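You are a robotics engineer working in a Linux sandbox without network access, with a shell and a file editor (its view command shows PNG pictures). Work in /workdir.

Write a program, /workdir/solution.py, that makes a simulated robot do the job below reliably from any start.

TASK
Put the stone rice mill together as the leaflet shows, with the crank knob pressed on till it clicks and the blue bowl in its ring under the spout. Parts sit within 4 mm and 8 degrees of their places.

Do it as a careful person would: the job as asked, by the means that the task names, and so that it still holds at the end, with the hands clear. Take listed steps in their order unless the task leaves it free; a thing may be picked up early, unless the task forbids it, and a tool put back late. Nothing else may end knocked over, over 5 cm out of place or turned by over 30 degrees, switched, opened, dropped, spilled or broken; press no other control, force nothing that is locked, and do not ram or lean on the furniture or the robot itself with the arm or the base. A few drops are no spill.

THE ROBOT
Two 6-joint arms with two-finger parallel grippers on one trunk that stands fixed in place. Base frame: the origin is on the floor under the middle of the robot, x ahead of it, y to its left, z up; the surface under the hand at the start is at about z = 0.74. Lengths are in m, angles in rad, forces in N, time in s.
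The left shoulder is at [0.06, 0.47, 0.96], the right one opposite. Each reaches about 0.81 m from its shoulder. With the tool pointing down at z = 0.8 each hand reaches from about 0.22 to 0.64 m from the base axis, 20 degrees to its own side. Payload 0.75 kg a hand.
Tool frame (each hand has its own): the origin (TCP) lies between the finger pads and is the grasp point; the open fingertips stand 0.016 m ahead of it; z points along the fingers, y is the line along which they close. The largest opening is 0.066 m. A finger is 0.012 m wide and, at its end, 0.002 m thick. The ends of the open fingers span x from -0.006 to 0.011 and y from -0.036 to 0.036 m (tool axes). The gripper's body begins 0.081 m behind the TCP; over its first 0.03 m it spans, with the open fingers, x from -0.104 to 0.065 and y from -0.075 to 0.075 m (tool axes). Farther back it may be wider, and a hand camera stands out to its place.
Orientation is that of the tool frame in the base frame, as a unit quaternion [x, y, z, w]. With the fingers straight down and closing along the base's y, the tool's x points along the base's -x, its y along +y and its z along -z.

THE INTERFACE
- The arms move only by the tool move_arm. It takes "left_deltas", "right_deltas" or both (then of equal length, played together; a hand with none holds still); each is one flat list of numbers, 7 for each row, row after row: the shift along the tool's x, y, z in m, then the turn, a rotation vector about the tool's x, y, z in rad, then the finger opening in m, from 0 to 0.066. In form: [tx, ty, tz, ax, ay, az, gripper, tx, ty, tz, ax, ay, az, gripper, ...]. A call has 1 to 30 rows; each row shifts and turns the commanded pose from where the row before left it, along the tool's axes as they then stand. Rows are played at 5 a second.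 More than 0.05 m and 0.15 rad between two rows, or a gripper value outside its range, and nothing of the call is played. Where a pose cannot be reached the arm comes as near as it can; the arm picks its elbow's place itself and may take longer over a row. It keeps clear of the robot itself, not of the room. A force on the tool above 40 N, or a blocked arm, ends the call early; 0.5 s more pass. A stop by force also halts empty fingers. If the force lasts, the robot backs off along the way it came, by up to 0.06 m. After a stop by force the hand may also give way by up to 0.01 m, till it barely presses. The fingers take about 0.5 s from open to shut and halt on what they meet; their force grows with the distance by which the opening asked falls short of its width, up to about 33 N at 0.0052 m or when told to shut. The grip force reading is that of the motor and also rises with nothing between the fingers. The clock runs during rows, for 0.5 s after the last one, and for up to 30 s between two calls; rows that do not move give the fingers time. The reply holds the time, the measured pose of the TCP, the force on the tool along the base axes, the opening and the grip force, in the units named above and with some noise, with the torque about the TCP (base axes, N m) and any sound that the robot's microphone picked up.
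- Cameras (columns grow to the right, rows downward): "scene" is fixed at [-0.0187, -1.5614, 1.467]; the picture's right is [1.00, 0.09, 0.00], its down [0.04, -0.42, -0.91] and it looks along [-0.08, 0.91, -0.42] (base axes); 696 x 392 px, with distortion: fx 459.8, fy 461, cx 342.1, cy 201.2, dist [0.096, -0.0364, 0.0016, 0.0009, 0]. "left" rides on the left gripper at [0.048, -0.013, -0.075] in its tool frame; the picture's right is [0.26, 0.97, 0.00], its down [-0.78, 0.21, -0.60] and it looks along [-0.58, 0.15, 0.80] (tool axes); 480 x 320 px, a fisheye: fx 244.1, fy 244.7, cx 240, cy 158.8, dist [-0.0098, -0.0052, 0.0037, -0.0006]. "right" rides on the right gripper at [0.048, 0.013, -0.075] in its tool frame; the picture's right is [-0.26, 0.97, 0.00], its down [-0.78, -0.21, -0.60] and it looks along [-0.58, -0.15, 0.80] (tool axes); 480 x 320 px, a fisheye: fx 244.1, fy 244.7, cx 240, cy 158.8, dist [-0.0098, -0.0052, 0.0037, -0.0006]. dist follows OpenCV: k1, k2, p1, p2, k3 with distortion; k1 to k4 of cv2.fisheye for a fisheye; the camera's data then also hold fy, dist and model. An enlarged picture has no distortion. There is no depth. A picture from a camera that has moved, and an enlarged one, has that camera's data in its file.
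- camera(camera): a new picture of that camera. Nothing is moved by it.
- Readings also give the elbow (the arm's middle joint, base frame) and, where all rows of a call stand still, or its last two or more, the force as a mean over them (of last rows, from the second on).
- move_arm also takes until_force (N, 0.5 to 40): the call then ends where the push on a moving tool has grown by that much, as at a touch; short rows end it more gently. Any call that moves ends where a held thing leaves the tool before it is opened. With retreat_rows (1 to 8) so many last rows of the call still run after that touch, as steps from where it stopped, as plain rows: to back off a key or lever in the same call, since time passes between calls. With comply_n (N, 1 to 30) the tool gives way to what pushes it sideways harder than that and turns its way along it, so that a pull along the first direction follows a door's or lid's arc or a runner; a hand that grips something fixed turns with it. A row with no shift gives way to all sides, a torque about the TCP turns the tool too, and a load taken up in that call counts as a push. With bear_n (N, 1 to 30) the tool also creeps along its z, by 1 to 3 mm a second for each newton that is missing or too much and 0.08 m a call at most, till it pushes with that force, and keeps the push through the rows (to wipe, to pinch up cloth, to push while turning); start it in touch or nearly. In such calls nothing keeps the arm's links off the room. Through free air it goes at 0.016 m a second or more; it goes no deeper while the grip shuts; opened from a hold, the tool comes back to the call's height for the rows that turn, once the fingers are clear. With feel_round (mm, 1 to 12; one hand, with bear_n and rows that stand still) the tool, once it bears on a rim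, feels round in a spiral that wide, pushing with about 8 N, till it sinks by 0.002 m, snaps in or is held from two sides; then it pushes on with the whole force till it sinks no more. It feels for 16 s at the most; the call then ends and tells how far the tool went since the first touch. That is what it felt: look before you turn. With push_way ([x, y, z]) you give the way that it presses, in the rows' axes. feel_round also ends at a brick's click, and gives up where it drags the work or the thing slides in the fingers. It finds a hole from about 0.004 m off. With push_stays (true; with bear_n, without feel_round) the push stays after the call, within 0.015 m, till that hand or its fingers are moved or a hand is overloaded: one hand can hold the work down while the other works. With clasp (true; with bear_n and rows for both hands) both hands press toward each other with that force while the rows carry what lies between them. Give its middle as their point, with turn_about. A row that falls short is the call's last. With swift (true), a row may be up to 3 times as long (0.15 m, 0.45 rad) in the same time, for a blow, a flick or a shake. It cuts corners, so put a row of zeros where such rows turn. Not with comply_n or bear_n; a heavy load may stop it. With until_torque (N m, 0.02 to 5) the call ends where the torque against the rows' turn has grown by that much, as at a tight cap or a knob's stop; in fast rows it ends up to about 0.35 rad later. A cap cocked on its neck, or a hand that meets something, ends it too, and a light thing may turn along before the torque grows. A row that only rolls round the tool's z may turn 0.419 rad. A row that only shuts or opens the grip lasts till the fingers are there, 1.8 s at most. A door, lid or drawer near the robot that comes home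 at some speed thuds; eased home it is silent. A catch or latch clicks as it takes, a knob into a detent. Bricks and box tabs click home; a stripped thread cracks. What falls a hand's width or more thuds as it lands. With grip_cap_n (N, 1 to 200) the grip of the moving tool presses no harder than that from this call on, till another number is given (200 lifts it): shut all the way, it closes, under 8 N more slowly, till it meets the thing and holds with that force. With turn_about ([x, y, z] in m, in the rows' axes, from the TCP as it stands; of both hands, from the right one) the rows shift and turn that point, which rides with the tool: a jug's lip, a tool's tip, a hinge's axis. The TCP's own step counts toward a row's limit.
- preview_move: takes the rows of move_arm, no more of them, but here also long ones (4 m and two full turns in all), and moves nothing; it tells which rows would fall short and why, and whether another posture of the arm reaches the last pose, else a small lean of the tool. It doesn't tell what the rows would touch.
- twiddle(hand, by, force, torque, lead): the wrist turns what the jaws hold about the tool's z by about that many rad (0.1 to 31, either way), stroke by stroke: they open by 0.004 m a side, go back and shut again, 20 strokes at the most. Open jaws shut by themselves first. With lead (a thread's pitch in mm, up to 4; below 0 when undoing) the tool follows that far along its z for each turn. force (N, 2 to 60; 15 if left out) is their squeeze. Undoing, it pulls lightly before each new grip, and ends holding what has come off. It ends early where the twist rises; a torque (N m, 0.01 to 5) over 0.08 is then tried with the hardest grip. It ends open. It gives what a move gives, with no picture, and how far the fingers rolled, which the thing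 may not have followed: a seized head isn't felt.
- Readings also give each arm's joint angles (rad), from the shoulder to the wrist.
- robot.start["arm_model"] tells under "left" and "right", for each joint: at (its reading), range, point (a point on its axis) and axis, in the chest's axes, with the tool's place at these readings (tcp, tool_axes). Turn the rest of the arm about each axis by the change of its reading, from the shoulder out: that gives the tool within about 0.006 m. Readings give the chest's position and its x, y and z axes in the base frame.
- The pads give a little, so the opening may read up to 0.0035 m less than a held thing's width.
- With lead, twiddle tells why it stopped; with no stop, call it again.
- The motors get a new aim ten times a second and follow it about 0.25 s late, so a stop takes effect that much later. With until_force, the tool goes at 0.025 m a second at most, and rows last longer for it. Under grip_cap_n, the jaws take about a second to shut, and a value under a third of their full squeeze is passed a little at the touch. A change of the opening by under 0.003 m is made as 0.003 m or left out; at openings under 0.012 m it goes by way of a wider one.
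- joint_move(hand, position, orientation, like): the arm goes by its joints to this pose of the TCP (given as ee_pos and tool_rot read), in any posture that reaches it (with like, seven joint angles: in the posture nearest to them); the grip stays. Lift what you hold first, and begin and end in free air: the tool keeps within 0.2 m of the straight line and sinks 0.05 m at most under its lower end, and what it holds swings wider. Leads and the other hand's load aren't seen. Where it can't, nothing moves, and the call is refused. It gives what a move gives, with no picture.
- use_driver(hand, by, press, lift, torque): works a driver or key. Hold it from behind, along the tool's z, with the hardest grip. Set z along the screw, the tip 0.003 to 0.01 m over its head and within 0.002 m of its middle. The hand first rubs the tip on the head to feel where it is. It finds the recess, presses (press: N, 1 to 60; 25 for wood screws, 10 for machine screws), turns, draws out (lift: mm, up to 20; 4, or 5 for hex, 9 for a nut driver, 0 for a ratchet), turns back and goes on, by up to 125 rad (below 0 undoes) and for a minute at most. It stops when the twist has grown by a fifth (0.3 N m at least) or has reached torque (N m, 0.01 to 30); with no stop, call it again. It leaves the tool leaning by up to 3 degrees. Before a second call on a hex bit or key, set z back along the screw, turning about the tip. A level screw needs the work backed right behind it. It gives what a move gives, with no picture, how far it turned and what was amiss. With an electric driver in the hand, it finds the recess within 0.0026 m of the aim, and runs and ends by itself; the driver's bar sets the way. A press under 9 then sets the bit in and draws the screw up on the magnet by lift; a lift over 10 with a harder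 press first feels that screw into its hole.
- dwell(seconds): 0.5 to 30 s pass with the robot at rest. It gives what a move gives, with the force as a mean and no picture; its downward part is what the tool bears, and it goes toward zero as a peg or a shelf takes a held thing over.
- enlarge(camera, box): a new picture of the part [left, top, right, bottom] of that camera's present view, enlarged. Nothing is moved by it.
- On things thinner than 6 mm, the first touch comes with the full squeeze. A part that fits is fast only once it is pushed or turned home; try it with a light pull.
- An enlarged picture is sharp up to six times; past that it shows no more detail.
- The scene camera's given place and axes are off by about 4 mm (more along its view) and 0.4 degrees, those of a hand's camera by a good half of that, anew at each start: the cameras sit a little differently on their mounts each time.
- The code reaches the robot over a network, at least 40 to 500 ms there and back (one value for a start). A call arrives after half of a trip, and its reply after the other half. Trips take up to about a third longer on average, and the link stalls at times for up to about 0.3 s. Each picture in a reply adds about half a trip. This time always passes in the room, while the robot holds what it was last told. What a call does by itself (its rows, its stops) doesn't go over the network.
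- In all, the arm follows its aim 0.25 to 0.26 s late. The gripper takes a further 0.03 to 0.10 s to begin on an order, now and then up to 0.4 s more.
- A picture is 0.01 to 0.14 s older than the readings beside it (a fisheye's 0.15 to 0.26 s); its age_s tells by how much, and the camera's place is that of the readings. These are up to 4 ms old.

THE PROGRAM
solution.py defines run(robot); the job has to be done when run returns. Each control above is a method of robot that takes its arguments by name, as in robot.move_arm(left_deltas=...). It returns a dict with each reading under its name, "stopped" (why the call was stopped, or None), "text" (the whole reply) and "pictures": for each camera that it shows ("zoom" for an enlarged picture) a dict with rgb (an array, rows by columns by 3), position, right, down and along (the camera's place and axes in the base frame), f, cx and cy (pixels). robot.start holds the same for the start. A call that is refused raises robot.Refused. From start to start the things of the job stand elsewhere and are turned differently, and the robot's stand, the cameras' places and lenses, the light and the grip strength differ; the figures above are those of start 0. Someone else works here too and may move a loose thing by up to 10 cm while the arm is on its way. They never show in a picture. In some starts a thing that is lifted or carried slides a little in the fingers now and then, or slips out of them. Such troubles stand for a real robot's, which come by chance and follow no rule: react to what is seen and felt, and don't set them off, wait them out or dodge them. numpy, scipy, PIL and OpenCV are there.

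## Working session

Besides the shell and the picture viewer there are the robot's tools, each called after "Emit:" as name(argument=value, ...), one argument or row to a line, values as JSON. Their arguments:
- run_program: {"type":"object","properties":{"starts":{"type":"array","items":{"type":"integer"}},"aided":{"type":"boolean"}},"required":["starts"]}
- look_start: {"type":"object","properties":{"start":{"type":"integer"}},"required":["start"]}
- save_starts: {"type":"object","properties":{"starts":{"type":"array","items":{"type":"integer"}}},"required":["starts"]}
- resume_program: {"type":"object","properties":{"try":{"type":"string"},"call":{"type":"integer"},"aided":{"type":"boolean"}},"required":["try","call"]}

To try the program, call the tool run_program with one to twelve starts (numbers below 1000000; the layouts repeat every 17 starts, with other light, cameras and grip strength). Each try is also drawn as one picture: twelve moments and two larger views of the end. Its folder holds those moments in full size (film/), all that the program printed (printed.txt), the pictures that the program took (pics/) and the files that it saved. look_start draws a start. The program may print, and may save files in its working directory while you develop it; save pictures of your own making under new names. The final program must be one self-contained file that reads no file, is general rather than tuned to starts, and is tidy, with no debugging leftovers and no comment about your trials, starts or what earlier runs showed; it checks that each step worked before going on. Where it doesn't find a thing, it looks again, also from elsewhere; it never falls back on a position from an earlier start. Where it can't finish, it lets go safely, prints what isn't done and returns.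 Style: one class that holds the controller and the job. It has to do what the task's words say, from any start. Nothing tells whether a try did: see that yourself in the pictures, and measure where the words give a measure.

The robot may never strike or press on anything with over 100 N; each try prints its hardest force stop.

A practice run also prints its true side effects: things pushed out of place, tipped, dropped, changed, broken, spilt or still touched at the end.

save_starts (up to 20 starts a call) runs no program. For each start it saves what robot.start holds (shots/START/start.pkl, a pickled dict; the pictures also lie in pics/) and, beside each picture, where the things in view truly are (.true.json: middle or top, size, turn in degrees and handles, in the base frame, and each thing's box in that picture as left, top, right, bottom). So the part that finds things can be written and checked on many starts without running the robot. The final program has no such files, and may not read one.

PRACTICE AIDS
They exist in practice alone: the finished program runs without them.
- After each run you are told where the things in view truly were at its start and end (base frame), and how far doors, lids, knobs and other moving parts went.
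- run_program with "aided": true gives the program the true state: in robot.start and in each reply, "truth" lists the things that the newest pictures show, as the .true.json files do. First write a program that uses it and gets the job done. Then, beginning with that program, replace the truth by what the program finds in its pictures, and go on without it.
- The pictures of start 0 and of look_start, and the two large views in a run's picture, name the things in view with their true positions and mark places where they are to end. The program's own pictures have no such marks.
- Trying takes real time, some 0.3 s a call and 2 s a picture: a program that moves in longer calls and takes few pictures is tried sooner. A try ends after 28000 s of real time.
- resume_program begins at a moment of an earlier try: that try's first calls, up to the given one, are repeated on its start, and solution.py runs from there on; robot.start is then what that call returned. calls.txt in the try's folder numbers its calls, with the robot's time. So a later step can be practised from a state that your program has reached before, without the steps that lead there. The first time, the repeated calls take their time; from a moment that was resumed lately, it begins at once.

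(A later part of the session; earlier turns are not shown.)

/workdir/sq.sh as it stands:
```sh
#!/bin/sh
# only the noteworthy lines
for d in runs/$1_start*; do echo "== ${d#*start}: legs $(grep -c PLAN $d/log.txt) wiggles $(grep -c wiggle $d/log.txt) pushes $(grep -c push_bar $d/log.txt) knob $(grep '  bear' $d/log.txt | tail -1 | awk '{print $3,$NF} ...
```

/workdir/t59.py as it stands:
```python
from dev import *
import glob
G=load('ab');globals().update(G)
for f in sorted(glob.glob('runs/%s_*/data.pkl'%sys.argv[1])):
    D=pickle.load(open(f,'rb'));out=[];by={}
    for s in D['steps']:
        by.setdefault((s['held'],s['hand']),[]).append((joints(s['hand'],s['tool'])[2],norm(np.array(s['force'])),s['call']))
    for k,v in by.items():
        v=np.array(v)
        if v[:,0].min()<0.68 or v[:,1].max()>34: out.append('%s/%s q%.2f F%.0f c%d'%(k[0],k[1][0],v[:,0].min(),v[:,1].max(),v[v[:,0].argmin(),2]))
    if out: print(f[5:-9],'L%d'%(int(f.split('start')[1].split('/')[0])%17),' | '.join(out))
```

Emit:
run_program(
  starts=[304,321,338,290,292,295,296,297,301,302,303,305],
)

```text
start 304: the program ran to its end; ended at 988 s after 818 calls; force stops 0; side effects: none; picture: runs/067_start304/film.png
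truly, at the start (base frame, m): mill base middle [0.496, 0.222, 0.808], turned -89.0 degrees; pivot peg middle [0.294, -0.199, 0.748], turned -179.0 degrees; bronze bush middle [0.353, -0.058, 0.761], turned 178.0 degrees; top stone middle [0.538, 0.52, 0.782], turned -128.0 degrees; crank pin middle [0.295, 0.072, 0.797], turned 132.0 degrees; crank grip middle [0.391, 0.505, 0.779], turned 57.0 degrees; rice hopper middle [0.578, 0.005, 0.785], turned 31.0 degrees; small blue bowl middle [0.325, 0.195, 0.773], turned 67.0 degrees; crank knob middle [0.236, 0.298, 0.75], turned -32.0 degrees; mill board middle [0.456, 0.248, 0.753], turned -89.0 degrees
truly, at the end (base frame, m): mill base middle [0.496, 0.222, 0.808], turned -88.0 degrees; bronze bush middle [0.494, 0.279, 0.873], turned -103.0 degrees; top stone middle [0.492, 0.296, 0.894], turned 90.0 degrees; crank pin middle [0.492, 0.362, 0.949], turned 179.0 degrees; crank grip middle [0.491, 0.362, 0.956], turned 45.0 degrees; rice hopper middle [0.454, 0.278, 0.921], turned 47.0 degrees; small blue bowl middle [0.501, 0.112, 0.785], turned 78.0 degrees; crank knob middle [0.492, 0.362, 0.996], turned -76.0 degrees; purple puto pack middle [0.446, -0.485, 0.762], turned 3.0 degrees; mill board middle [0.456, 0.248, 0.753], turned -89.0 degrees

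start 321: the program ran to its end; ended at 1281 s after 853 calls; force stops 0; side effects: none; picture: runs/067_start321/film.png
truly, at the start (base frame, m): mill base middle [0.496, 0.222, 0.808], turned -89.0 degrees; pivot peg middle [0.294, -0.199, 0.748], turned -179.0 degrees; bronze bush middle [0.353, -0.058, 0.761], turned 178.0 degrees; top stone middle [0.538, 0.52, 0.782], turned -128.0 degrees; crank pin middle [0.295, 0.072, 0.797], turned 132.0 degrees; crank grip middle [0.391, 0.505, 0.779], turned 57.0 degrees; rice hopper middle [0.578, 0.005, 0.785], turned 31.0 degrees; small blue bowl middle [0.325, 0.195, 0.773], turned 67.0 degrees; crank knob middle [0.236, 0.298, 0.75], turned -32.0 degrees; mill board middle [0.456, 0.248, 0.753], turned -89.0 degrees
truly, at the end (base frame, m): mill base middle [0.497, 0.222, 0.808], turned -89.0 degrees; pivot peg middle [0.495, 0.279, 0.863], turned 13.0 degrees; bronze bush middle [0.494, 0.279, 0.873], turned -104.0 degrees; top stone middle [0.493, 0.297, 0.894], turned 90.0 degrees; crank pin middle [0.493, 0.362, 0.949], turned 178.0 degrees; crank grip middle [0.493, 0.362, 0.956], turned 45.0 degrees; rice hopper middle [0.455, 0.279, 0.921], turned 47.0 degrees; small blue bowl middle [0.501, 0.109, 0.785], turned 80.0 degrees; crank knob middle [0.493, 0.362, 0.996], turned -85.0 degrees; purple puto pack middle [0.446, -0.485, 0.762], turned 3.0 degrees; mill board middle [0.456, 0.248, 0.753], turned -89.0 degrees

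start 338: the program ran to its end; ended at 1134 s after 874 calls; force stops 0; side effects: none; picture: runs/067_start338/film.png
truly, at the start (base frame, m): mill base middle [0.496, 0.222, 0.808], turned -89.0 degrees; pivot peg middle [0.294, -0.199, 0.748], turned -179.0 degrees; bronze bush middle [0.353, -0.058, 0.761], turned 178.0 degrees; top stone middle [0.538, 0.52, 0.782], turned -128.0 degrees; crank pin middle [0.295, 0.072, 0.797], turned 132.0 degrees; crank grip middle [0.391, 0.505, 0.779], turned 57.0 degrees; rice hopper middle [0.578, 0.005, 0.785], turned 31.0 degrees; small blue bowl middle [0.325, 0.195, 0.773], turned 67.0 degrees; crank knob middle [0.236, 0.298, 0.75], turned -32.0 degrees; mill board middle [0.456, 0.248, 0.753], turned -89.0 degrees
truly, at the end (base frame, m): mill base middle [0.497, 0.222, 0.808], turned -89.0 degrees; pivot peg middle [0.494, 0.279, 0.863], turned 13.0 degrees; bronze bush middle [0.494, 0.279, 0.873], turned -107.0 degrees; top stone middle [0.493, 0.297, 0.894], turned 90.0 degrees; crank pin middle [0.493, 0.363, 0.949], turned 179.0 degrees; crank grip middle [0.493, 0.363, 0.956], turned 44.0 degrees; rice hopper middle [0.455, 0.279, 0.921], turned 48.0 degrees; small blue bowl middle [0.502, 0.11, 0.785], turned 78.0 degrees; crank knob middle [0.493, 0.363, 0.996], turned -102.0 degrees; purple puto pack middle [0.446, -0.485, 0.762], turned 3.0 degrees; mill board middle [0.456, 0.248, 0.753], turned -89.0 degrees

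start 290: the program ran to its end; ended at 795 s after 632 calls; force stops 0; side effects: none; picture: runs/067_start290/film.png
truly, at the start (base frame, m): mill base middle [0.487, -0.098, 0.808], turned -91.0 degrees; pivot peg middle [0.289, -0.532, 0.748], turned -174.0 degrees; bronze bush middle [0.455, -0.376, 0.761], turned -82.0 degrees; top stone middle [0.498, 0.247, 0.782], turned 74.0 degrees; crank pin middle [0.268, -0.451, 0.797], turned 9.0 degrees; crank grip middle [0.38, 0.11, 0.779], turned 147.0 degrees; rice hopper middle [0.605, -0.324, 0.785], turned 81.0 degrees; small blue bowl middle [0.309, -0.052, 0.773], turned -179.0 degrees; crank knob middle [0.358, 0.279, 0.762], turned -154.0 degrees; mill board middle [0.448, -0.07, 0.753], turned -91.0 degrees
truly, at the end (base frame, m): mill base middle [0.487, -0.098, 0.808], turned -91.0 degrees; pivot peg middle [0.489, -0.041, 0.863], turned -170.0 degrees; bronze bush middle [0.49, -0.041, 0.873], turned -42.0 degrees; top stone middle [0.491, -0.024, 0.894], turned 90.0 degrees; crank pin middle [0.491, 0.042, 0.949], turned -35.0 degrees; crank grip middle [0.492, 0.042, 0.956], turned -169.0 degrees; rice hopper middle [0.453, -0.041, 0.921], turned 108.0 degrees; small blue bowl middle [0.485, -0.209, 0.785], turned 179.0 degrees; crank knob middle [0.491, 0.042, 0.996], turned 71.0 degrees

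start 292: the program ran to its end; ended at 1073 s after 897 calls; force stops 0; side effects: none; picture: runs/067_start292/film.png
truly, at the start (base frame, m): mill base middle [0.534, -0.09, 0.808], turned -92.0 degrees; pivot peg middle [0.491, -0.275, 0.775], turned -26.0 degrees; bronze bush middle [0.401, -0.402, 0.761], turned -110.0 degrees; top stone middle [0.499, 0.164, 0.782], turned -11.0 degrees; crank pin middle [0.429, -0.295, 0.797], turned -77.0 degrees; crank grip middle [0.351, 0.154, 0.779], turned 26.0 degrees; rice hopper middle [0.578, -0.344, 0.785], turned -124.0 degrees; small blue bowl middle [0.342, -0.172, 0.773], turned -121.0 degrees; crank knob middle [0.332, 0.227, 0.762], turned -29.0 degrees; mill board middle [0.495, -0.061, 0.753], turned -92.0 degrees
truly, at the end (base frame, m): mill base middle [0.535, -0.089, 0.808], turned -92.0 degrees; bronze bush middle [0.539, -0.031, 0.873], turned 48.0 degrees; top stone middle [0.54, -0.014, 0.894], turned 91.0 degrees; crank pin middle [0.539, 0.052, 0.949], turned -35.0 degrees; crank grip middle [0.54, 0.052, 0.956], turned -98.0 degrees; rice hopper middle [0.502, -0.031, 0.921], turned -97.0 degrees; small blue bowl middle [0.531, -0.201, 0.785], turned -142.0 degrees; crank knob middle [0.539, 0.052, 0.996], turned -173.0 degrees

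start 295: the program ran to its end; ended at 1117 s after 783 calls; force stops 0; side effects: none; picture: runs/067_start295/film.png
truly, at the start (base frame, m): mill base middle [0.533, 0.054, 0.808], turned -89.0 degrees; pivot peg middle [0.349, 0.104, 0.775], turned 2.0 degrees; bronze bush middle [0.543, -0.186, 0.761], turned 163.0 degrees; top stone middle [0.562, 0.378, 0.782], turned -98.0 degrees; crank pin middle [0.417, -0.325, 0.797], turned -3.0 degrees; crank grip middle [0.423, 0.376, 0.779], turned 95.0 degrees; rice hopper middle [0.692, -0.184, 0.773], turned 109.0 degrees; small blue bowl middle [0.337, 0.005, 0.773], turned -2.0 degrees; crank knob middle [0.429, 0.435, 0.762], turned -15.0 degrees; mill board middle [0.492, 0.08, 0.753], turned -89.0 degrees
truly, at the end (base frame, m): mill base middle [0.533, 0.054, 0.808], turned -89.0 degrees; pivot peg middle [0.531, 0.111, 0.863], turned -6.0 degrees; top stone middle [0.532, 0.129, 0.894], turned 92.0 degrees; crank pin middle [0.531, 0.194, 0.949], turned 57.0 degrees; crank grip middle [0.531, 0.193, 0.956], turned 35.0 degrees; rice hopper middle [0.494, 0.11, 0.921], turned 157.0 degrees; small blue bowl middle [0.537, -0.059, 0.785], turned 2.0 degrees; crank knob middle [0.531, 0.194, 0.996], turned 2.0 degrees; purple puto pack middle [0.496, -0.635, 0.762], turned 3.0 degrees

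start 296: the program ran to its end; ended at 1072 s after 843 calls; force stops 0; side effects: none; picture: runs/067_start296/film.png
truly, at the start (base frame, m): mill base middle [0.586, 0.006, 0.808], turned -93.0 degrees; pivot peg middle [0.389, -0.24, 0.775], turned -138.0 degrees; bronze bush middle [0.588, -0.386, 0.761], turned -54.0 degrees; top stone middle [0.638, 0.265, 0.782], turned 167.0 degrees; crank pin middle [0.422, -0.387, 0.785], turned 12.0 degrees; crank grip middle [0.46, 0.185, 0.779], turned 20.0 degrees; rice hopper middle [0.663, -0.26, 0.785], turned -167.0 degrees; small blue bowl middle [0.393, -0.101, 0.773], turned 146.0 degrees; crank knob middle [0.472, 0.358, 0.762], turned -93.0 degrees; mill board middle [0.548, 0.036, 0.753], turned -93.0 degrees
truly, at the end (base frame, m): mill base middle [0.587, 0.006, 0.808], turned -93.0 degrees; top stone middle [0.593, 0.08, 0.894], turned 87.0 degrees; crank grip middle [0.597, 0.145, 0.956], turned 108.0 degrees; rice hopper middle [0.553, 0.064, 0.921], turned -123.0 degrees; small blue bowl middle [0.582, -0.106, 0.785], turned 100.0 degrees; crank knob middle [0.596, 0.146, 0.996], turned 9.0 degrees

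start 297: the program ran to its end; ended at 936 s after 751 calls; force stops 0; side effects: none; picture: runs/067_start297/film.png
truly, at the start (base frame, m): mill base middle [0.541, -0.149, 0.808], turned -90.0 degrees; pivot peg middle [0.544, -0.527, 0.775], turned -76.0 degrees; bronze bush middle [0.511, -0.342, 0.761], turned 60.0 degrees; top stone middle [0.503, 0.164, 0.782], turned 101.0 degrees; crank pin middle [0.331, -0.367, 0.797], turned 113.0 degrees; crank grip middle [0.354, -0.029, 0.779], turned -155.0 degrees; rice hopper middle [0.645, -0.484, 0.785], turned 20.0 degrees; small blue bowl middle [0.326, -0.27, 0.773], turned 89.0 degrees; crank knob middle [0.35, 0.22, 0.762], turned -59.0 degrees; mill board middle [0.501, -0.122, 0.753], turned -90.0 degrees
truly, at the end (base frame, m): mill base middle [0.542, -0.149, 0.808], turned -90.0 degrees; top stone middle [0.544, -0.073, 0.894], turned 91.0 degrees; crank pin middle [0.543, -0.007, 0.949], turned -127.0 degrees; crank grip middle [0.543, -0.006, 0.956], turned -97.0 degrees; rice hopper middle [0.505, -0.091, 0.921], turned 64.0 degrees; small blue bowl middle [0.541, -0.261, 0.785], turned 108.0 degrees; crank knob middle [0.543, -0.007, 0.996], turned -180.0 degrees

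start 301: the program ran to its end; ended at 1515 s after 979 calls; force stops 0; side effects: none; picture: runs/067_start301/film.png
truly, at the start (base frame, m): mill base middle [0.544, -0.107, 0.808], turned -90.0 degrees; pivot peg middle [0.521, -0.371, 0.775], turned 101.0 degrees; bronze bush middle [0.394, -0.113, 0.761], turned 50.0 degrees; top stone middle [0.579, 0.213, 0.782], turned -34.0 degrees; crank pin middle [0.327, -0.363, 0.797], turned 124.0 degrees; crank grip middle [0.424, 0.116, 0.779], turned 86.0 degrees; rice hopper middle [0.677, -0.343, 0.785], turned 106.0 degrees; small blue bowl middle [0.353, -0.25, 0.773], turned 126.0 degrees; crank knob middle [0.437, 0.241, 0.762], turned 150.0 degrees; mill board middle [0.504, -0.079, 0.753], turned -90.0 degrees
truly, at the end (base frame, m): mill base middle [0.546, -0.106, 0.808], turned -90.0 degrees; bronze bush middle [0.547, -0.048, 0.873], turned -104.0 degrees; top stone middle [0.548, -0.031, 0.894], turned 91.0 degrees; crank pin middle [0.548, 0.034, 0.949], turned 167.0 degrees; crank grip middle [0.548, 0.034, 0.956], turned -7.0 degrees; rice hopper middle [0.51, -0.049, 0.921], turned 136.0 degrees; small blue bowl middle [0.546, -0.219, 0.785], turned 122.0 degrees; crank knob middle [0.548, 0.034, 0.996], turned 34.0 degrees

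start 302: the program ran to its end; ended at 1132 s after 836 calls; force stops 0; side effects: none; picture: runs/067_start302/film.png
truly, at the start (base frame, m): mill base middle [0.541, 0.001, 0.808], turned -90.0 degrees; pivot peg middle [0.377, -0.421, 0.748], turned -175.0 degrees; bronze bush middle [0.46, -0.361, 0.761], turned 29.0 degrees; top stone middle [0.507, 0.321, 0.782], turned -76.0 degrees; crank pin middle [0.469, -0.293, 0.797], turned 65.0 degrees; crank grip middle [0.406, 0.192, 0.779], turned -109.0 degrees; rice hopper middle [0.701, -0.304, 0.773], turned -114.0 degrees; small blue bowl middle [0.324, 0.05, 0.773], turned -146.0 degrees; crank knob middle [0.328, 0.38, 0.762], turned -33.0 degrees; mill board middle [0.501, 0.028, 0.753], turned -90.0 degrees
truly, at the end (base frame, m): mill base middle [0.542, 0.001, 0.808], turned -90.0 degrees; pivot peg middle [0.542, 0.059, 0.863], turned 169.0 degrees; bronze bush middle [0.543, 0.059, 0.873], turned -83.0 degrees; top stone middle [0.543, 0.077, 0.894], turned 91.0 degrees; crank pin middle [0.542, 0.142, 0.949], turned 112.0 degrees; crank grip middle [0.541, 0.142, 0.956], turned -138.0 degrees; rice hopper middle [0.504, 0.059, 0.921], turned -97.0 degrees; small blue bowl middle [0.541, -0.111, 0.785], turned -179.0 degrees; crank knob middle [0.542, 0.142, 0.996], turned 71.0 degrees

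start 303: the program ran to its end; ended at 962 s after 738 calls; force stops 0; side effects: none; picture: runs/067_start303/film.png
truly, at the start (base frame, m): mill base middle [0.591, 0.001, 0.808], turned -90.0 degrees; pivot peg middle [0.395, -0.364, 0.775], turned -23.0 degrees; bronze bush middle [0.391, -0.126, 0.761], turned 107.0 degrees; top stone middle [0.612, 0.316, 0.782], turned -75.0 degrees; crank pin middle [0.568, -0.23, 0.797], turned 180.0 degrees; crank grip middle [0.488, 0.213, 0.779], turned 42.0 degrees; rice hopper middle [0.729, -0.29, 0.785], turned -84.0 degrees; small blue bowl middle [0.393, -0.022, 0.773], turned 131.0 degrees; crank knob middle [0.46, 0.341, 0.762], turned 100.0 degrees; mill board middle [0.551, 0.028, 0.753], turned -90.0 degrees
truly, at the end (base frame, m): mill base middle [0.592, 0.0, 0.808], turned -90.0 degrees; pivot peg middle [0.592, 0.058, 0.864], turned -124.0 degrees; bronze bush middle [0.593, 0.058, 0.873], turned 106.0 degrees; top stone middle [0.594, 0.075, 0.894], turned 91.0 degrees; crank grip middle [0.593, 0.141, 0.956], turned 133.0 degrees; rice hopper middle [0.556, 0.057, 0.921], turned -69.0 degrees; small blue bowl middle [0.591, -0.11, 0.785], turned 90.0 degrees; crank knob middle [0.593, 0.141, 0.996], turned -138.0 degrees

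start 305: the program ran to its end; ended at 934 s after 739 calls; force stops 0; side effects: none; picture: runs/067_start305/film.png
truly, at the start (base frame, m): mill base middle [0.546, -0.073, 0.808], turned -89.0 degrees; pivot peg middle [0.538, -0.348, 0.775], turned 172.0 degrees; bronze bush middle [0.492, -0.304, 0.761], turned -12.0 degrees; top stone middle [0.566, 0.245, 0.782], turned -28.0 degrees; crank pin middle [0.366, -0.412, 0.797], turned -8.0 degrees; crank grip middle [0.417, 0.216, 0.779], turned 101.0 degrees; rice hopper middle [0.715, -0.294, 0.773], turned 26.0 degrees; small blue bowl middle [0.371, -0.274, 0.773], turned 16.0 degrees; crank knob middle [0.403, 0.332, 0.762], turned 54.0 degrees; mill board middle [0.506, -0.046, 0.753], turned -89.0 degrees
truly, at the end (base frame, m): mill base middle [0.547, -0.073, 0.808], turned -89.0 degrees; pivot peg middle [0.546, -0.016, 0.864], turned 103.0 degrees; bronze bush middle [0.547, -0.016, 0.873], turned -132.0 degrees; top stone middle [0.547, 0.001, 0.894], turned 92.0 degrees; crank pin middle [0.545, 0.066, 0.949], turned 38.0 degrees; crank grip middle [0.545, 0.066, 0.956], turned -137.0 degrees; rice hopper middle [0.509, -0.017, 0.921], turned 59.0 degrees; small blue bowl middle [0.549, -0.184, 0.785], turned 26.0 degrees; crank knob middle [0.545, 0.066, 0.996], turned 145.0 degrees
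```

```bash
cd /workdir; export OMP_NUM_THREADS=1; ./sq.sh 067 | cut -c1-170; python3 t70.py | grep "^067" | cut -c1-200; grep -h "knob.*tgt" runs/067_*/log.txt | sed 's/.*| tgt//' | awk '{print $1}' | tr '\n' ' '
```

```text
== 290: legs 8 wiggles 2 pushes 1 knob -9 True pokes 0 bowl [ 0.   0.6 -0.2] True
== 292: legs 11 wiggles 2 pushes 4 knob -7 True pokes 0 bowl [ 0.4 -0.1 -0.3] True
  SEEK knob [0.34 0.23 0.76]
== 295: legs 11 wiggles 5 pushes 0 knob -9 True pokes 0 bowl [ 1.   0.3 -0.6] True
== 296: legs 13 wiggles 3 pushes 1 knob -9 True pokes 0 bowl [ 1.1  0.6 -0.3] True
  SEEK bush [ 0.59 -0.38  0.76]
== 297: legs 10 wiggles 2 pushes 2 knob -9 True pokes 0 bowl [-0.1  0.6 -0. ] True
  SEEK peg [ 0.55 -0.56  0.76]
== 301: legs 12 wiggles 4 pushes 5 knob -9 True pokes 0 bowl [ 0.1 -0.6  0.1] True
  STOP stopped in row 12 (left hand): the held thing left the tool
PRINT Trouble: the left arm was stopped: stopped in row 12 (left hand): the held thing left the tool
  SEEK stone [0.61 0.2  0.89]
  STOP stopped in row 6 (left hand): the held thing left the tool
PRINT Trouble: the left arm was stopped: stopped in row 6 (left hand): the held thing left the tool
  SEEK stone [0.65 0.21 0.84]
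== 302: legs 10 wiggles 2 pushes 3 knob -9 True pokes 1 bowl [-0.3  0.9 -0.1] True
== 303: legs 10 wiggles 2 pushes 1 knob -8 True pokes 0 bowl [-0.1  1.3 -0.3] True
== 304: legs 11 wiggles 1 pushes 1 knob -6 False pokes 0 bowl [0.7 1.6 0.1] True
== 305: legs 12 wiggles 4 pushes 1 knob -8 True pokes 0 bowl [ 0.   1.  -0.3] True
== 321: legs 11 wiggles 0 pushes 3 knob -3 True pokes 0 bowl [ 0.9 -0.2  0.2] True
== 338: legs 11 wiggles 1 pushes 3 knob -3 True pokes 0 bowl [1.5 0.1 0.3] True
067_start295 ['2', '0.30'] 3 wg 0 pre 114 0.88 0.78/238 [ 2.8 -1.7 -2.2] | post 0.87 slid [ 0.  -0.1  0.1] tilt 0.8 rel [ 0.2  0.3 -5.8] False
0.84/250 0.82/272 0.92/186 0.83/234 0.85/269 0.91/175 0.73/243 0.78/238 0.91/162 0.81/257 0.80/274 0.89/188 0.78/227 0.80/253 0.90/183 0.85/232 0.85/271 0.92/195 0.81/268 0.81/270 0.91/191 0.78/253 0.81/268 0.88/189 0.82/159 0.83/141 0.86/90 0.79/232 0.81/280 0.90/193 0.86/150 0.86/127 0.85/90 0.86/159 0.86/134 0.87/94 
```

```bash
cd /workdir; for s in 304 321; do echo == $s; awk '/PLAN knob.*seat/{f=1} /PLAN hopper/{f=0} f' runs/067_start$s/log.txt | awk '/ insert/{g=1} g' | grep -v "^    s[0-9]\|approached\|carried" | cut -c1-170 | head -32; done
```

```text
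== 304
 insert 621 50^ [-0.59  0.44  1.4   0.81  1.66  1.14]
  watch 2 0.52
  load#78 c626 knob 0.91 slid [-0.6  0.1 -1.5] [-0.5  0.2 -0.6] tilt 0.6 | tgt 0.82/159 [-1.3 -0.1 -1. ] rel [ 1.3 -1.2 39.6] cpu 0.3
  load#79 c637 knob 0.91 slid [-0.1 -0.2 -0.2] [ 0.1 -0.1  0.2] tilt 0.4 | tgt 0.83/141 [-1.2 -0.4 -0.9] rel [-0.1 -0.1 13.8] cpu 0.3
    press
  pressed c649 to 1.0
  load#80 c652 knob 0.88 slid [ 0.1 -0.1 -0.2] [ 0.5 -0.6  0.6] tilt 0.2 | tgt 0.86/90 [-1.  -0.2 -1.1] rel [ 1.  -0.1 -5.8] cpu 0.3
  bear c653 -2 N z 999.2 [489.1 361.1] [ 2.1 -2.5 12.1] False
  bear c654 -3 N z 998.5 [488.8 361.2] [ 6.3 -4.4 15.2] False
  bear c655 -4 N z 997.5 [488.5 361.5] [ 6.3 -3.9 15. ] False
  bear c656 -5 N z 997.4 [488.4 361.5] [ 2.4 -0.7 16.2] False
  bear c657 -6 N z 995.4 [488.5 361.2] [ 0.7  2.1 15.2] False
  TEXT heard: snap
  fingers 659 51.0 -> 51.1  0N
    rose 49 of 43
  confirm#81 knob 0.92/201 0.84 [0.6 0.2 1. ] True
  fingers 666 66.0 -> 65.9  0N
  stone#82 c667 left -0.4 match 0.84 [ 0.45 -2.47]
SNAP 667 
    review#83 bowl 1.20 [321.9 195.7 772.2] t0 y0
== 321
 insert 681 50^ [-0.59  0.44  1.4   0.81  1.66  1.14]
  watch 2 0.52
  load#83 c686 knob 0.90 slid [0.3 0.2 0.1] [0.1 0.2 0.1] tilt 1.1 | tgt 0.86/150 [ 0.5 -0.8 -0.9] rel [-1.7  0.9 37.6] cpu 0.3
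  load#84 c696 knob 0.90 slid [-0.   0.  -0.3] [ 0.  -0.2  0. ] tilt 0.1 | tgt 0.86/127 [ 0.3 -1.1 -1. ] rel [-0.4  0.9 14.3] cpu 0.3
    press
  pressed c709 to 0.8
  load#85 c712 knob 0.86 slid [-0.  -0.1 -0.1] [ 0.2 -0.2  0.2] tilt 0.6 | tgt 0.85/90 [ 1.6 -1.  -0.9] rel [-0.2 -0.  -6.2] cpu 0.3
  bear c713 -2 N z 999.4 [488.  358.4] [-6.   3.7 12.2] False
  TEXT heard: snap
  bear c714 -3 N z 998.3 [488.1 358.1] [-6.9  4.6 12.5] True
  fingers 717 51.0 -> 50.8  0N
    rose 44 of 39
  confirm#86 knob 0.91/204 0.92 [-0.9  0.8  0.8] True
  fingers 724 66.0 -> 65.8  0N
  stone#87 c725 left -0.4 match 0.84 [-0.1  -1.85]
SNAP 725 
    review#88 bowl 1.22 [321.2 196.  772.3] t0 y0
```

Emit:
run_program(
  starts=[306,307,308,309,310,311,312,313,314,315,316,317],
)

```text
start 306: the program ran to its end; ended at 992 s after 632 calls; force stops 0; side effects: none; picture: runs/068_start306/film.png
truly, at the start (base frame, m): mill base middle [0.482, -0.097, 0.808], turned -89.0 degrees; pivot peg middle [0.476, -0.524, 0.748], turned -7.0 degrees; bronze bush middle [0.401, -0.327, 0.761], turned -45.0 degrees; top stone middle [0.43, 0.173, 0.782], turned 87.0 degrees; crank pin middle [0.274, -0.318, 0.797], turned 160.0 degrees; crank grip middle [0.323, 0.091, 0.779], turned -126.0 degrees; rice hopper middle [0.516, -0.376, 0.785], turned 49.0 degrees; small blue bowl middle [0.304, -0.102, 0.773], turned -178.0 degrees; crank knob middle [0.311, 0.319, 0.762], turned 133.0 degrees; mill board middle [0.441, -0.071, 0.753], turned -89.0 degrees
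truly, at the end (base frame, m): mill base middle [0.482, -0.097, 0.808], turned -89.0 degrees; pivot peg middle [0.482, -0.04, 0.864], turned 125.0 degrees; bronze bush middle [0.482, -0.04, 0.873], turned -106.0 degrees; top stone middle [0.482, -0.023, 0.894], turned 93.0 degrees; crank pin middle [0.479, 0.042, 0.949], turned -115.0 degrees; crank grip middle [0.478, 0.041, 0.956], turned 110.0 degrees; rice hopper middle [0.445, -0.043, 0.921], turned 81.0 degrees; small blue bowl middle [0.486, -0.209, 0.785], turned 173.0 degrees; crank knob middle [0.479, 0.042, 0.996], turned 16.0 degrees

start 307: the program ran to its end; ended at 751 s after 631 calls; force stops 0; side effects: none; picture: runs/068_start307/film.png
truly, at the start (base frame, m): mill base middle [0.487, -0.098, 0.808], turned -91.0 degrees; pivot peg middle [0.289, -0.532, 0.748], turned -174.0 degrees; bronze bush middle [0.455, -0.376, 0.761], turned -82.0 degrees; top stone middle [0.498, 0.247, 0.782], turned 74.0 degrees; crank pin middle [0.268, -0.451, 0.797], turned 9.0 degrees; crank grip middle [0.38, 0.11, 0.779], turned 147.0 degrees; rice hopper middle [0.605, -0.324, 0.785], turned 81.0 degrees; small blue bowl middle [0.309, -0.052, 0.773], turned -179.0 degrees; crank knob middle [0.358, 0.279, 0.762], turned -154.0 degrees; mill board middle [0.448, -0.07, 0.753], turned -91.0 degrees
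truly, at the end (base frame, m): mill base middle [0.487, -0.098, 0.808], turned -91.0 degrees; bronze bush middle [0.49, -0.041, 0.873], turned -44.0 degrees; top stone middle [0.491, -0.024, 0.894], turned 89.0 degrees; crank grip middle [0.492, 0.041, 0.956], turned -170.0 degrees; rice hopper middle [0.453, -0.04, 0.921], turned 109.0 degrees; small blue bowl middle [0.485, -0.21, 0.785], turned 180.0 degrees; crank knob middle [0.492, 0.042, 0.996], turned 72.0 degrees

start 308: the program ran to its end; ended at 1007 s after 815 calls; force stops 0; side effects: none; picture: runs/068_start308/film.png
truly, at the start (base frame, m): mill base middle [0.525, 0.074, 0.808], turned -164.0 degrees; pivot peg middle [0.562, -0.365, 0.748], turned 178.0 degrees; bronze bush middle [0.478, -0.249, 0.761], turned -91.0 degrees; top stone middle [0.657, 0.38, 0.782], turned 63.0 degrees; crank pin middle [0.363, -0.3, 0.785], turned -140.0 degrees; crank grip middle [0.497, 0.267, 0.779], turned -14.0 degrees; rice hopper middle [0.698, -0.18, 0.785], turned -126.0 degrees; small blue bowl middle [0.396, -0.168, 0.774], turned -103.0 degrees; crank knob middle [0.49, 0.457, 0.762], turned -13.0 degrees; mill board middle [0.551, 0.078, 0.753], turned -90.0 degrees
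truly, at the end (base frame, m): mill base middle [0.525, 0.074, 0.808], turned -164.0 degrees; pivot peg middle [0.58, 0.09, 0.863], turned -80.0 degrees; bronze bush middle [0.579, 0.09, 0.873], turned -45.0 degrees; top stone middle [0.595, 0.095, 0.894], turned 16.0 degrees; crank pin middle [0.658, 0.113, 0.949], turned -109.0 degrees; crank grip middle [0.658, 0.112, 0.956], turned 61.0 degrees; rice hopper middle [0.568, 0.127, 0.921], turned -78.0 degrees; small blue bowl middle [0.417, 0.041, 0.785], turned -99.0 degrees; crank knob middle [0.658, 0.113, 0.996], turned 63.0 degrees

start 309: the program ran to its end; ended at 1082 s after 821 calls; force stops 0; side effects: none; picture: runs/068_start309/film.png
truly, at the start (base frame, m): mill base middle [0.534, -0.09, 0.808], turned -92.0 degrees; pivot peg middle [0.491, -0.275, 0.775], turned -26.0 degrees; bronze bush middle [0.401, -0.402, 0.761], turned -110.0 degrees; top stone middle [0.499, 0.164, 0.782], turned -11.0 degrees; crank pin middle [0.429, -0.295, 0.797], turned -77.0 degrees; crank grip middle [0.351, 0.154, 0.779], turned 26.0 degrees; rice hopper middle [0.578, -0.344, 0.785], turned -124.0 degrees; small blue bowl middle [0.342, -0.172, 0.773], turned -121.0 degrees; crank knob middle [0.332, 0.227, 0.762], turned -29.0 degrees; mill board middle [0.495, -0.061, 0.753], turned -92.0 degrees
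truly, at the end (base frame, m): mill base middle [0.534, -0.089, 0.808], turned -92.0 degrees; pivot peg middle [0.537, -0.032, 0.864], turned 77.0 degrees; bronze bush middle [0.538, -0.032, 0.873], turned 42.0 degrees; top stone middle [0.539, -0.015, 0.894], turned 89.0 degrees; crank pin middle [0.54, 0.05, 0.949], turned -34.0 degrees; crank grip middle [0.541, 0.051, 0.956], turned -99.0 degrees; rice hopper middle [0.501, -0.032, 0.921], turned -127.0 degrees; small blue bowl middle [0.529, -0.201, 0.785], turned -133.0 degrees; crank knob middle [0.54, 0.05, 0.996], turned -152.0 degrees

start 310: the program ran to its end; ended at 1116 s after 879 calls; force stops 0; side effects: none; picture: runs/068_start310/film.png
truly, at the start (base frame, m): mill base middle [0.491, 0.075, 0.808], turned -91.0 degrees; pivot peg middle [0.366, -0.223, 0.775], turned 30.0 degrees; bronze bush middle [0.3, -0.254, 0.761], turned 115.0 degrees; top stone middle [0.546, 0.342, 0.782], turned -83.0 degrees; crank pin middle [0.376, -0.279, 0.797], turned 21.0 degrees; crank grip middle [0.322, 0.176, 0.779], turned 125.0 degrees; rice hopper middle [0.659, -0.24, 0.761], turned 86.0 degrees; small blue bowl middle [0.323, -0.001, 0.773], turned 96.0 degrees; crank knob middle [0.303, 0.113, 0.762], turned -76.0 degrees; mill board middle [0.452, 0.103, 0.753], turned -91.0 degrees
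truly, at the end (base frame, m): mill base middle [0.492, 0.075, 0.808], turned -91.0 degrees; pivot peg middle [0.493, 0.132, 0.863], turned 57.0 degrees; bronze bush middle [0.494, 0.132, 0.873], turned 159.0 degrees; top stone middle [0.493, 0.15, 0.894], turned 90.0 degrees; crank pin middle [0.493, 0.215, 0.949], turned 79.0 degrees; crank grip middle [0.493, 0.215, 0.956], turned 139.0 degrees; rice hopper middle [0.455, 0.132, 0.921], turned 141.0 degrees; small blue bowl middle [0.491, -0.037, 0.785], turned 89.0 degrees; crank knob middle [0.493, 0.215, 0.996], turned -46.0 degrees; purple puto pack middle [0.446, -0.585, 0.762], turned 3.0 degrees

start 311: the program ran to its end; ended at 940 s after 785 calls; force stops 0; side effects: none; picture: runs/068_start311/film.png
truly, at the start (base frame, m): mill base middle [0.54, -0.031, 0.808], turned -89.0 degrees; pivot peg middle [0.374, -0.383, 0.775], turned 169.0 degrees; bronze bush middle [0.444, -0.448, 0.753], turned 0.0 degrees; top stone middle [0.587, 0.281, 0.782], turned -32.0 degrees; crank pin middle [0.429, -0.24, 0.797], turned 19.0 degrees; crank grip middle [0.355, 0.255, 0.779], turned 15.0 degrees; rice hopper middle [0.56, -0.368, 0.785], turned 117.0 degrees; small blue bowl middle [0.339, -0.065, 0.773], turned 115.0 degrees; crank knob middle [0.327, 0.128, 0.762], turned -54.0 degrees; mill board middle [0.5, -0.004, 0.753], turned -89.0 degrees
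truly, at the end (base frame, m): mill base middle [0.541, -0.031, 0.808], turned -89.0 degrees; pivot peg middle [0.541, 0.027, 0.863], turned -56.0 degrees; bronze bush middle [0.541, 0.026, 0.873], turned 128.0 degrees; top stone middle [0.542, 0.043, 0.894], turned 91.0 degrees; crank pin middle [0.54, 0.108, 0.949], turned 60.0 degrees; crank grip middle [0.541, 0.108, 0.956], turned 117.0 degrees; rice hopper middle [0.503, 0.024, 0.921], turned -106.0 degrees; small blue bowl middle [0.542, -0.143, 0.785], turned 101.0 degrees; crank knob middle [0.54, 0.108, 0.996], turned 74.0 degrees

start 312: the program ran to its end; ended at 1089 s after 820 calls; force stops 0; side effects: none; picture: runs/068_start312/film.png
truly, at the start (base frame, m): mill base middle [0.533, 0.054, 0.808], turned -89.0 degrees; pivot peg middle [0.349, 0.104, 0.775], turned 2.0 degrees; bronze bush middle [0.543, -0.186, 0.761], turned 163.0 degrees; top stone middle [0.562, 0.378, 0.782], turned -98.0 degrees; crank pin middle [0.417, -0.325, 0.797], turned -3.0 degrees; crank grip middle [0.423, 0.376, 0.779], turned 95.0 degrees; rice hopper middle [0.692, -0.184, 0.773], turned 109.0 degrees; small blue bowl middle [0.337, 0.005, 0.773], turned -2.0 degrees; crank knob middle [0.429, 0.435, 0.762], turned -15.0 degrees; mill board middle [0.492, 0.08, 0.753], turned -89.0 degrees
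truly, at the end (base frame, m): mill base middle [0.533, 0.053, 0.808], turned -89.0 degrees; pivot peg middle [0.533, 0.111, 0.864], turned 13.0 degrees; top stone middle [0.533, 0.129, 0.894], turned 93.0 degrees; crank pin middle [0.531, 0.194, 0.949], turned 59.0 degrees; crank grip middle [0.531, 0.194, 0.956], turned 35.0 degrees; rice hopper middle [0.496, 0.109, 0.921], turned 157.0 degrees; small blue bowl middle [0.536, -0.059, 0.785], turned -43.0 degrees; crank knob middle [0.531, 0.194, 0.996], turned -89.0 degrees; purple puto pack middle [0.496, -0.635, 0.762], turned 3.0 degrees

start 313: the program ran to its end; ended at 1373 s after 803 calls; force stops 0; side effects: none; picture: runs/068_start313/film.png
truly, at the start (base frame, m): mill base middle [0.586, 0.006, 0.808], turned -93.0 degrees; pivot peg middle [0.389, -0.24, 0.775], turned -138.0 degrees; bronze bush middle [0.588, -0.386, 0.761], turned -54.0 degrees; top stone middle [0.638, 0.265, 0.782], turned 167.0 degrees; crank pin middle [0.422, -0.387, 0.785], turned 12.0 degrees; crank grip middle [0.46, 0.185, 0.779], turned 20.0 degrees; rice hopper middle [0.663, -0.26, 0.785], turned -167.0 degrees; small blue bowl middle [0.393, -0.101, 0.773], turned 146.0 degrees; crank knob middle [0.472, 0.358, 0.762], turned -93.0 degrees; mill board middle [0.548, 0.036, 0.753], turned -93.0 degrees
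truly, at the end (base frame, m): mill base middle [0.587, 0.006, 0.808], turned -93.0 degrees; pivot peg middle [0.591, 0.063, 0.863], turned -105.0 degrees; top stone middle [0.592, 0.079, 0.894], turned 89.0 degrees; crank pin middle [0.594, 0.145, 0.949], turned 113.0 degrees; crank grip middle [0.593, 0.145, 0.956], turned 106.0 degrees; rice hopper middle [0.553, 0.062, 0.921], turned -124.0 degrees; small blue bowl middle [0.583, -0.107, 0.785], turned 99.0 degrees

start 314: the program ran to its end; ended at 988 s after 811 calls; force stops 0; side effects: none; picture: runs/068_start314/film.png
truly, at the start (base frame, m): mill base middle [0.541, -0.149, 0.808], turned -90.0 degrees; pivot peg middle [0.544, -0.527, 0.775], turned -76.0 degrees; bronze bush middle [0.511, -0.342, 0.761], turned 60.0 degrees; top stone middle [0.503, 0.164, 0.782], turned 101.0 degrees; crank pin middle [0.331, -0.367, 0.797], turned 113.0 degrees; crank grip middle [0.354, -0.029, 0.779], turned -155.0 degrees; rice hopper middle [0.645, -0.484, 0.785], turned 20.0 degrees; small blue bowl middle [0.326, -0.27, 0.773], turned 89.0 degrees; crank knob middle [0.35, 0.22, 0.762], turned -59.0 degrees; mill board middle [0.501, -0.122, 0.753], turned -90.0 degrees
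truly, at the end (base frame, m): mill base middle [0.542, -0.149, 0.808], turned -90.0 degrees; top stone middle [0.544, -0.073, 0.894], turned 91.0 degrees; crank pin middle [0.543, -0.008, 0.949], turned -123.0 degrees; crank grip middle [0.543, -0.008, 0.956], turned -96.0 degrees; rice hopper middle [0.506, -0.092, 0.921], turned 65.0 degrees; small blue bowl middle [0.543, -0.262, 0.785], turned 101.0 degrees; crank knob middle [0.543, -0.008, 0.996], turned -179.0 degrees

start 315: the program ran to its end; ended at 958 s after 790 calls; force stops 0; side effects: none; picture: runs/068_start315/film.png
truly, at the start (base frame, m): mill base middle [0.559, 0.139, 0.808], turned -3.0 degrees; pivot peg middle [0.39, -0.274, 0.748], turned -1.0 degrees; bronze bush middle [0.399, -0.123, 0.761], turned 27.0 degrees; top stone middle [0.543, 0.427, 0.782], turned 165.0 degrees; crank pin middle [0.586, -0.233, 0.797], turned -7.0 degrees; crank grip middle [0.398, 0.361, 0.779], turned 179.0 degrees; rice hopper middle [0.633, -0.141, 0.785], turned -35.0 degrees; small blue bowl middle [0.315, -0.118, 0.773], turned 2.0 degrees; crank knob middle [0.316, 0.256, 0.762], turned -169.0 degrees; mill board middle [0.484, 0.181, 0.753], turned -89.0 degrees
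truly, at the end (base frame, m): mill base middle [0.56, 0.139, 0.808], turned -3.0 degrees; pivot peg middle [0.502, 0.141, 0.863], turned -162.0 degrees; bronze bush middle [0.502, 0.141, 0.873], turned 146.0 degrees; top stone middle [0.485, 0.141, 0.894], turned 178.0 degrees; crank grip middle [0.419, 0.143, 0.956], turned 148.0 degrees; rice hopper middle [0.501, 0.101, 0.921], turned -23.0 degrees; small blue bowl middle [0.672, 0.133, 0.785], turned 41.0 degrees; crank knob middle [0.419, 0.143, 0.996], turned 164.0 degrees; purple puto pack middle [0.496, -0.535, 0.762], turned 3.0 degrees; mill board middle [0.484, 0.181, 0.753], turned -89.0 degrees

start 316: the program ran to its end; ended at 1019 s after 781 calls; force stops 0; side effects: none; picture: runs/068_start316/film.png
truly, at the start (base frame, m): mill base middle [0.491, -0.099, 0.808], turned -90.0 degrees; pivot peg middle [0.492, -0.459, 0.775], turned -36.0 degrees; bronze bush middle [0.402, -0.388, 0.761], turned 126.0 degrees; top stone middle [0.497, 0.211, 0.782], turned 45.0 degrees; crank pin middle [0.453, -0.391, 0.797], turned -86.0 degrees; crank grip middle [0.295, 0.057, 0.779], turned 0.0 degrees; rice hopper middle [0.663, -0.427, 0.761], turned -92.0 degrees; small blue bowl middle [0.309, -0.217, 0.773], turned -177.0 degrees; crank knob middle [0.284, 0.227, 0.762], turned -82.0 degrees; mill board middle [0.451, -0.072, 0.753], turned -90.0 degrees
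truly, at the end (base frame, m): mill base middle [0.491, -0.099, 0.808], turned -90.0 degrees; bronze bush middle [0.492, -0.042, 0.873], turned 174.0 degrees; top stone middle [0.492, -0.025, 0.894], turned 90.0 degrees; crank pin middle [0.492, 0.04, 0.949], turned -173.0 degrees; crank grip middle [0.493, 0.04, 0.956], turned -105.0 degrees; rice hopper middle [0.453, -0.042, 0.921], turned -22.0 degrees; small blue bowl middle [0.491, -0.211, 0.785], turned -180.0 degrees; crank knob middle [0.492, 0.04, 0.996], turned 38.0 degrees

start 317: the program ran to its end; ended at 1059 s after 765 calls; force stops 0; side effects: none; picture: runs/068_start317/film.png
truly, at the start (base frame, m): mill base middle [0.492, -0.187, 0.808], turned -88.0 degrees; pivot peg middle [0.244, -0.352, 0.748], turned -76.0 degrees; bronze bush middle [0.494, -0.471, 0.761], turned 15.0 degrees; top stone middle [0.483, 0.109, 0.782], turned -70.0 degrees; crank pin middle [0.395, -0.49, 0.797], turned -46.0 degrees; crank grip middle [0.318, 0.107, 0.779], turned 85.0 degrees; rice hopper middle [0.658, -0.274, 0.773], turned -97.0 degrees; small blue bowl middle [0.476, -0.569, 0.773], turned -4.0 degrees; crank knob middle [0.286, 0.24, 0.762], turned 22.0 degrees
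truly, at the end (base frame, m): mill base middle [0.493, -0.187, 0.808], turned -88.0 degrees; top stone middle [0.491, -0.112, 0.894], turned 92.0 degrees; crank grip middle [0.49, -0.047, 0.956], turned 73.0 degrees; rice hopper middle [0.453, -0.13, 0.921], turned -67.0 degrees; small blue bowl middle [0.497, -0.299, 0.785], turned 30.0 degrees; crank knob middle [0.489, -0.047, 0.996], turned 114.0 degrees; mill board middle [0.452, -0.16, 0.753], turned -88.0 degrees
```

```bash
cd /workdir; export OMP_NUM_THREADS=1; ./sq.sh 068 | cut -c1-170; python3 t59.py 068; grep "confirm.*knob\|heard" runs/068_start313/log.txt
```

```text
== 306: legs 8 wiggles 3 pushes 1 knob -9 True pokes 0 bowl [ 1.   0.8 -0.1] True
== 307: legs 8 wiggles 1 pushes 1 knob -9 True pokes 0 bowl [-0.1 -0.5 -0.1] True
== 308: legs 12 wiggles 6 pushes 0 knob -8 True pokes 0 bowl [-0.1 -1.3 -0.4] True
== 309: legs 11 wiggles 3 pushes 3 knob -7 True pokes 0 bowl [-1.1  0.2 -0.4] True
  SEEK hopper [ 0.58 -0.34  0.78]
== 310: legs 13 wiggles 2 pushes 0 knob -10 True pokes 0 bowl [ 1.   0.5 -0.3] True
  TEXT left hand out of reach, approached as far as the arm can: row 1 (row 1: the arm would meet the robot's body; short by 0.009 m and 0.0 rad)
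  TEXT left hand out of reach, approached as far as the arm can: row 1 (row 1: the arm would meet the robot's body; short by 0.009 m and 0.0 rad)
PRINT Trouble: the left hand met something on its way.
== 311: legs 11 wiggles 1 pushes 1 knob -8 True pokes 1 bowl [ 0.9  0.6 -0.2] True
== 312: legs 11 wiggles 2 pushes 1 knob -9 True pokes 0 bowl [-0.2  0.2  0.3] True
== 313: legs 12 wiggles 2 pushes 1 knob -9 True pokes 0 bowl [ 2.2  0.1 -0.2] True
  SEEK bush [ 0.6  -0.4   0.75]
== 314: legs 10 wiggles 3 pushes 2 knob -8 True pokes 1 bowl [ 2.1 -0.7 -0.1] True
  SEEK peg [ 0.55 -0.56  0.76]
== 315: legs 11 wiggles 5 pushes 0 knob -9 True pokes 1 bowl [ 1.2 -0.1 -0.6] True
== 316: legs 9 wiggles 6 pushes 3 knob -9 True pokes 0 bowl [-0.3  1.1 -0.2] True
  SEEK hopper [ 0.44 -0.34  0.77]
== 317: legs 10 wiggles 1 pushes 0 knob -8 True pokes 0 bowl [ 0.9  0.5 -0.1] True
068_start308 L2 peg/r q0.44 F21 c97 | None/l q0.67 F23 c648 | stone/l q0.67 F28 c308
068_start311 L5 stone/l q0.85 F35 c305
068_start313 L7 stone/l q0.55 F39 c330
068_start314 L8 stone/r q0.64 F28 c290
068_start315 L9 peg/r q0.53 F21 c109 | bowl/l q0.62 F27 c754
068_start316 L10 None/r q0.59 F28 c311 | stone/l q0.57 F32 c225
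068_start317 L11 stone/r q0.72 F36 c389
  TEXT heard: snap
  confirm#84 knob 0.86/228 0.63 [ 0.9  0.5 -0.6] True
```

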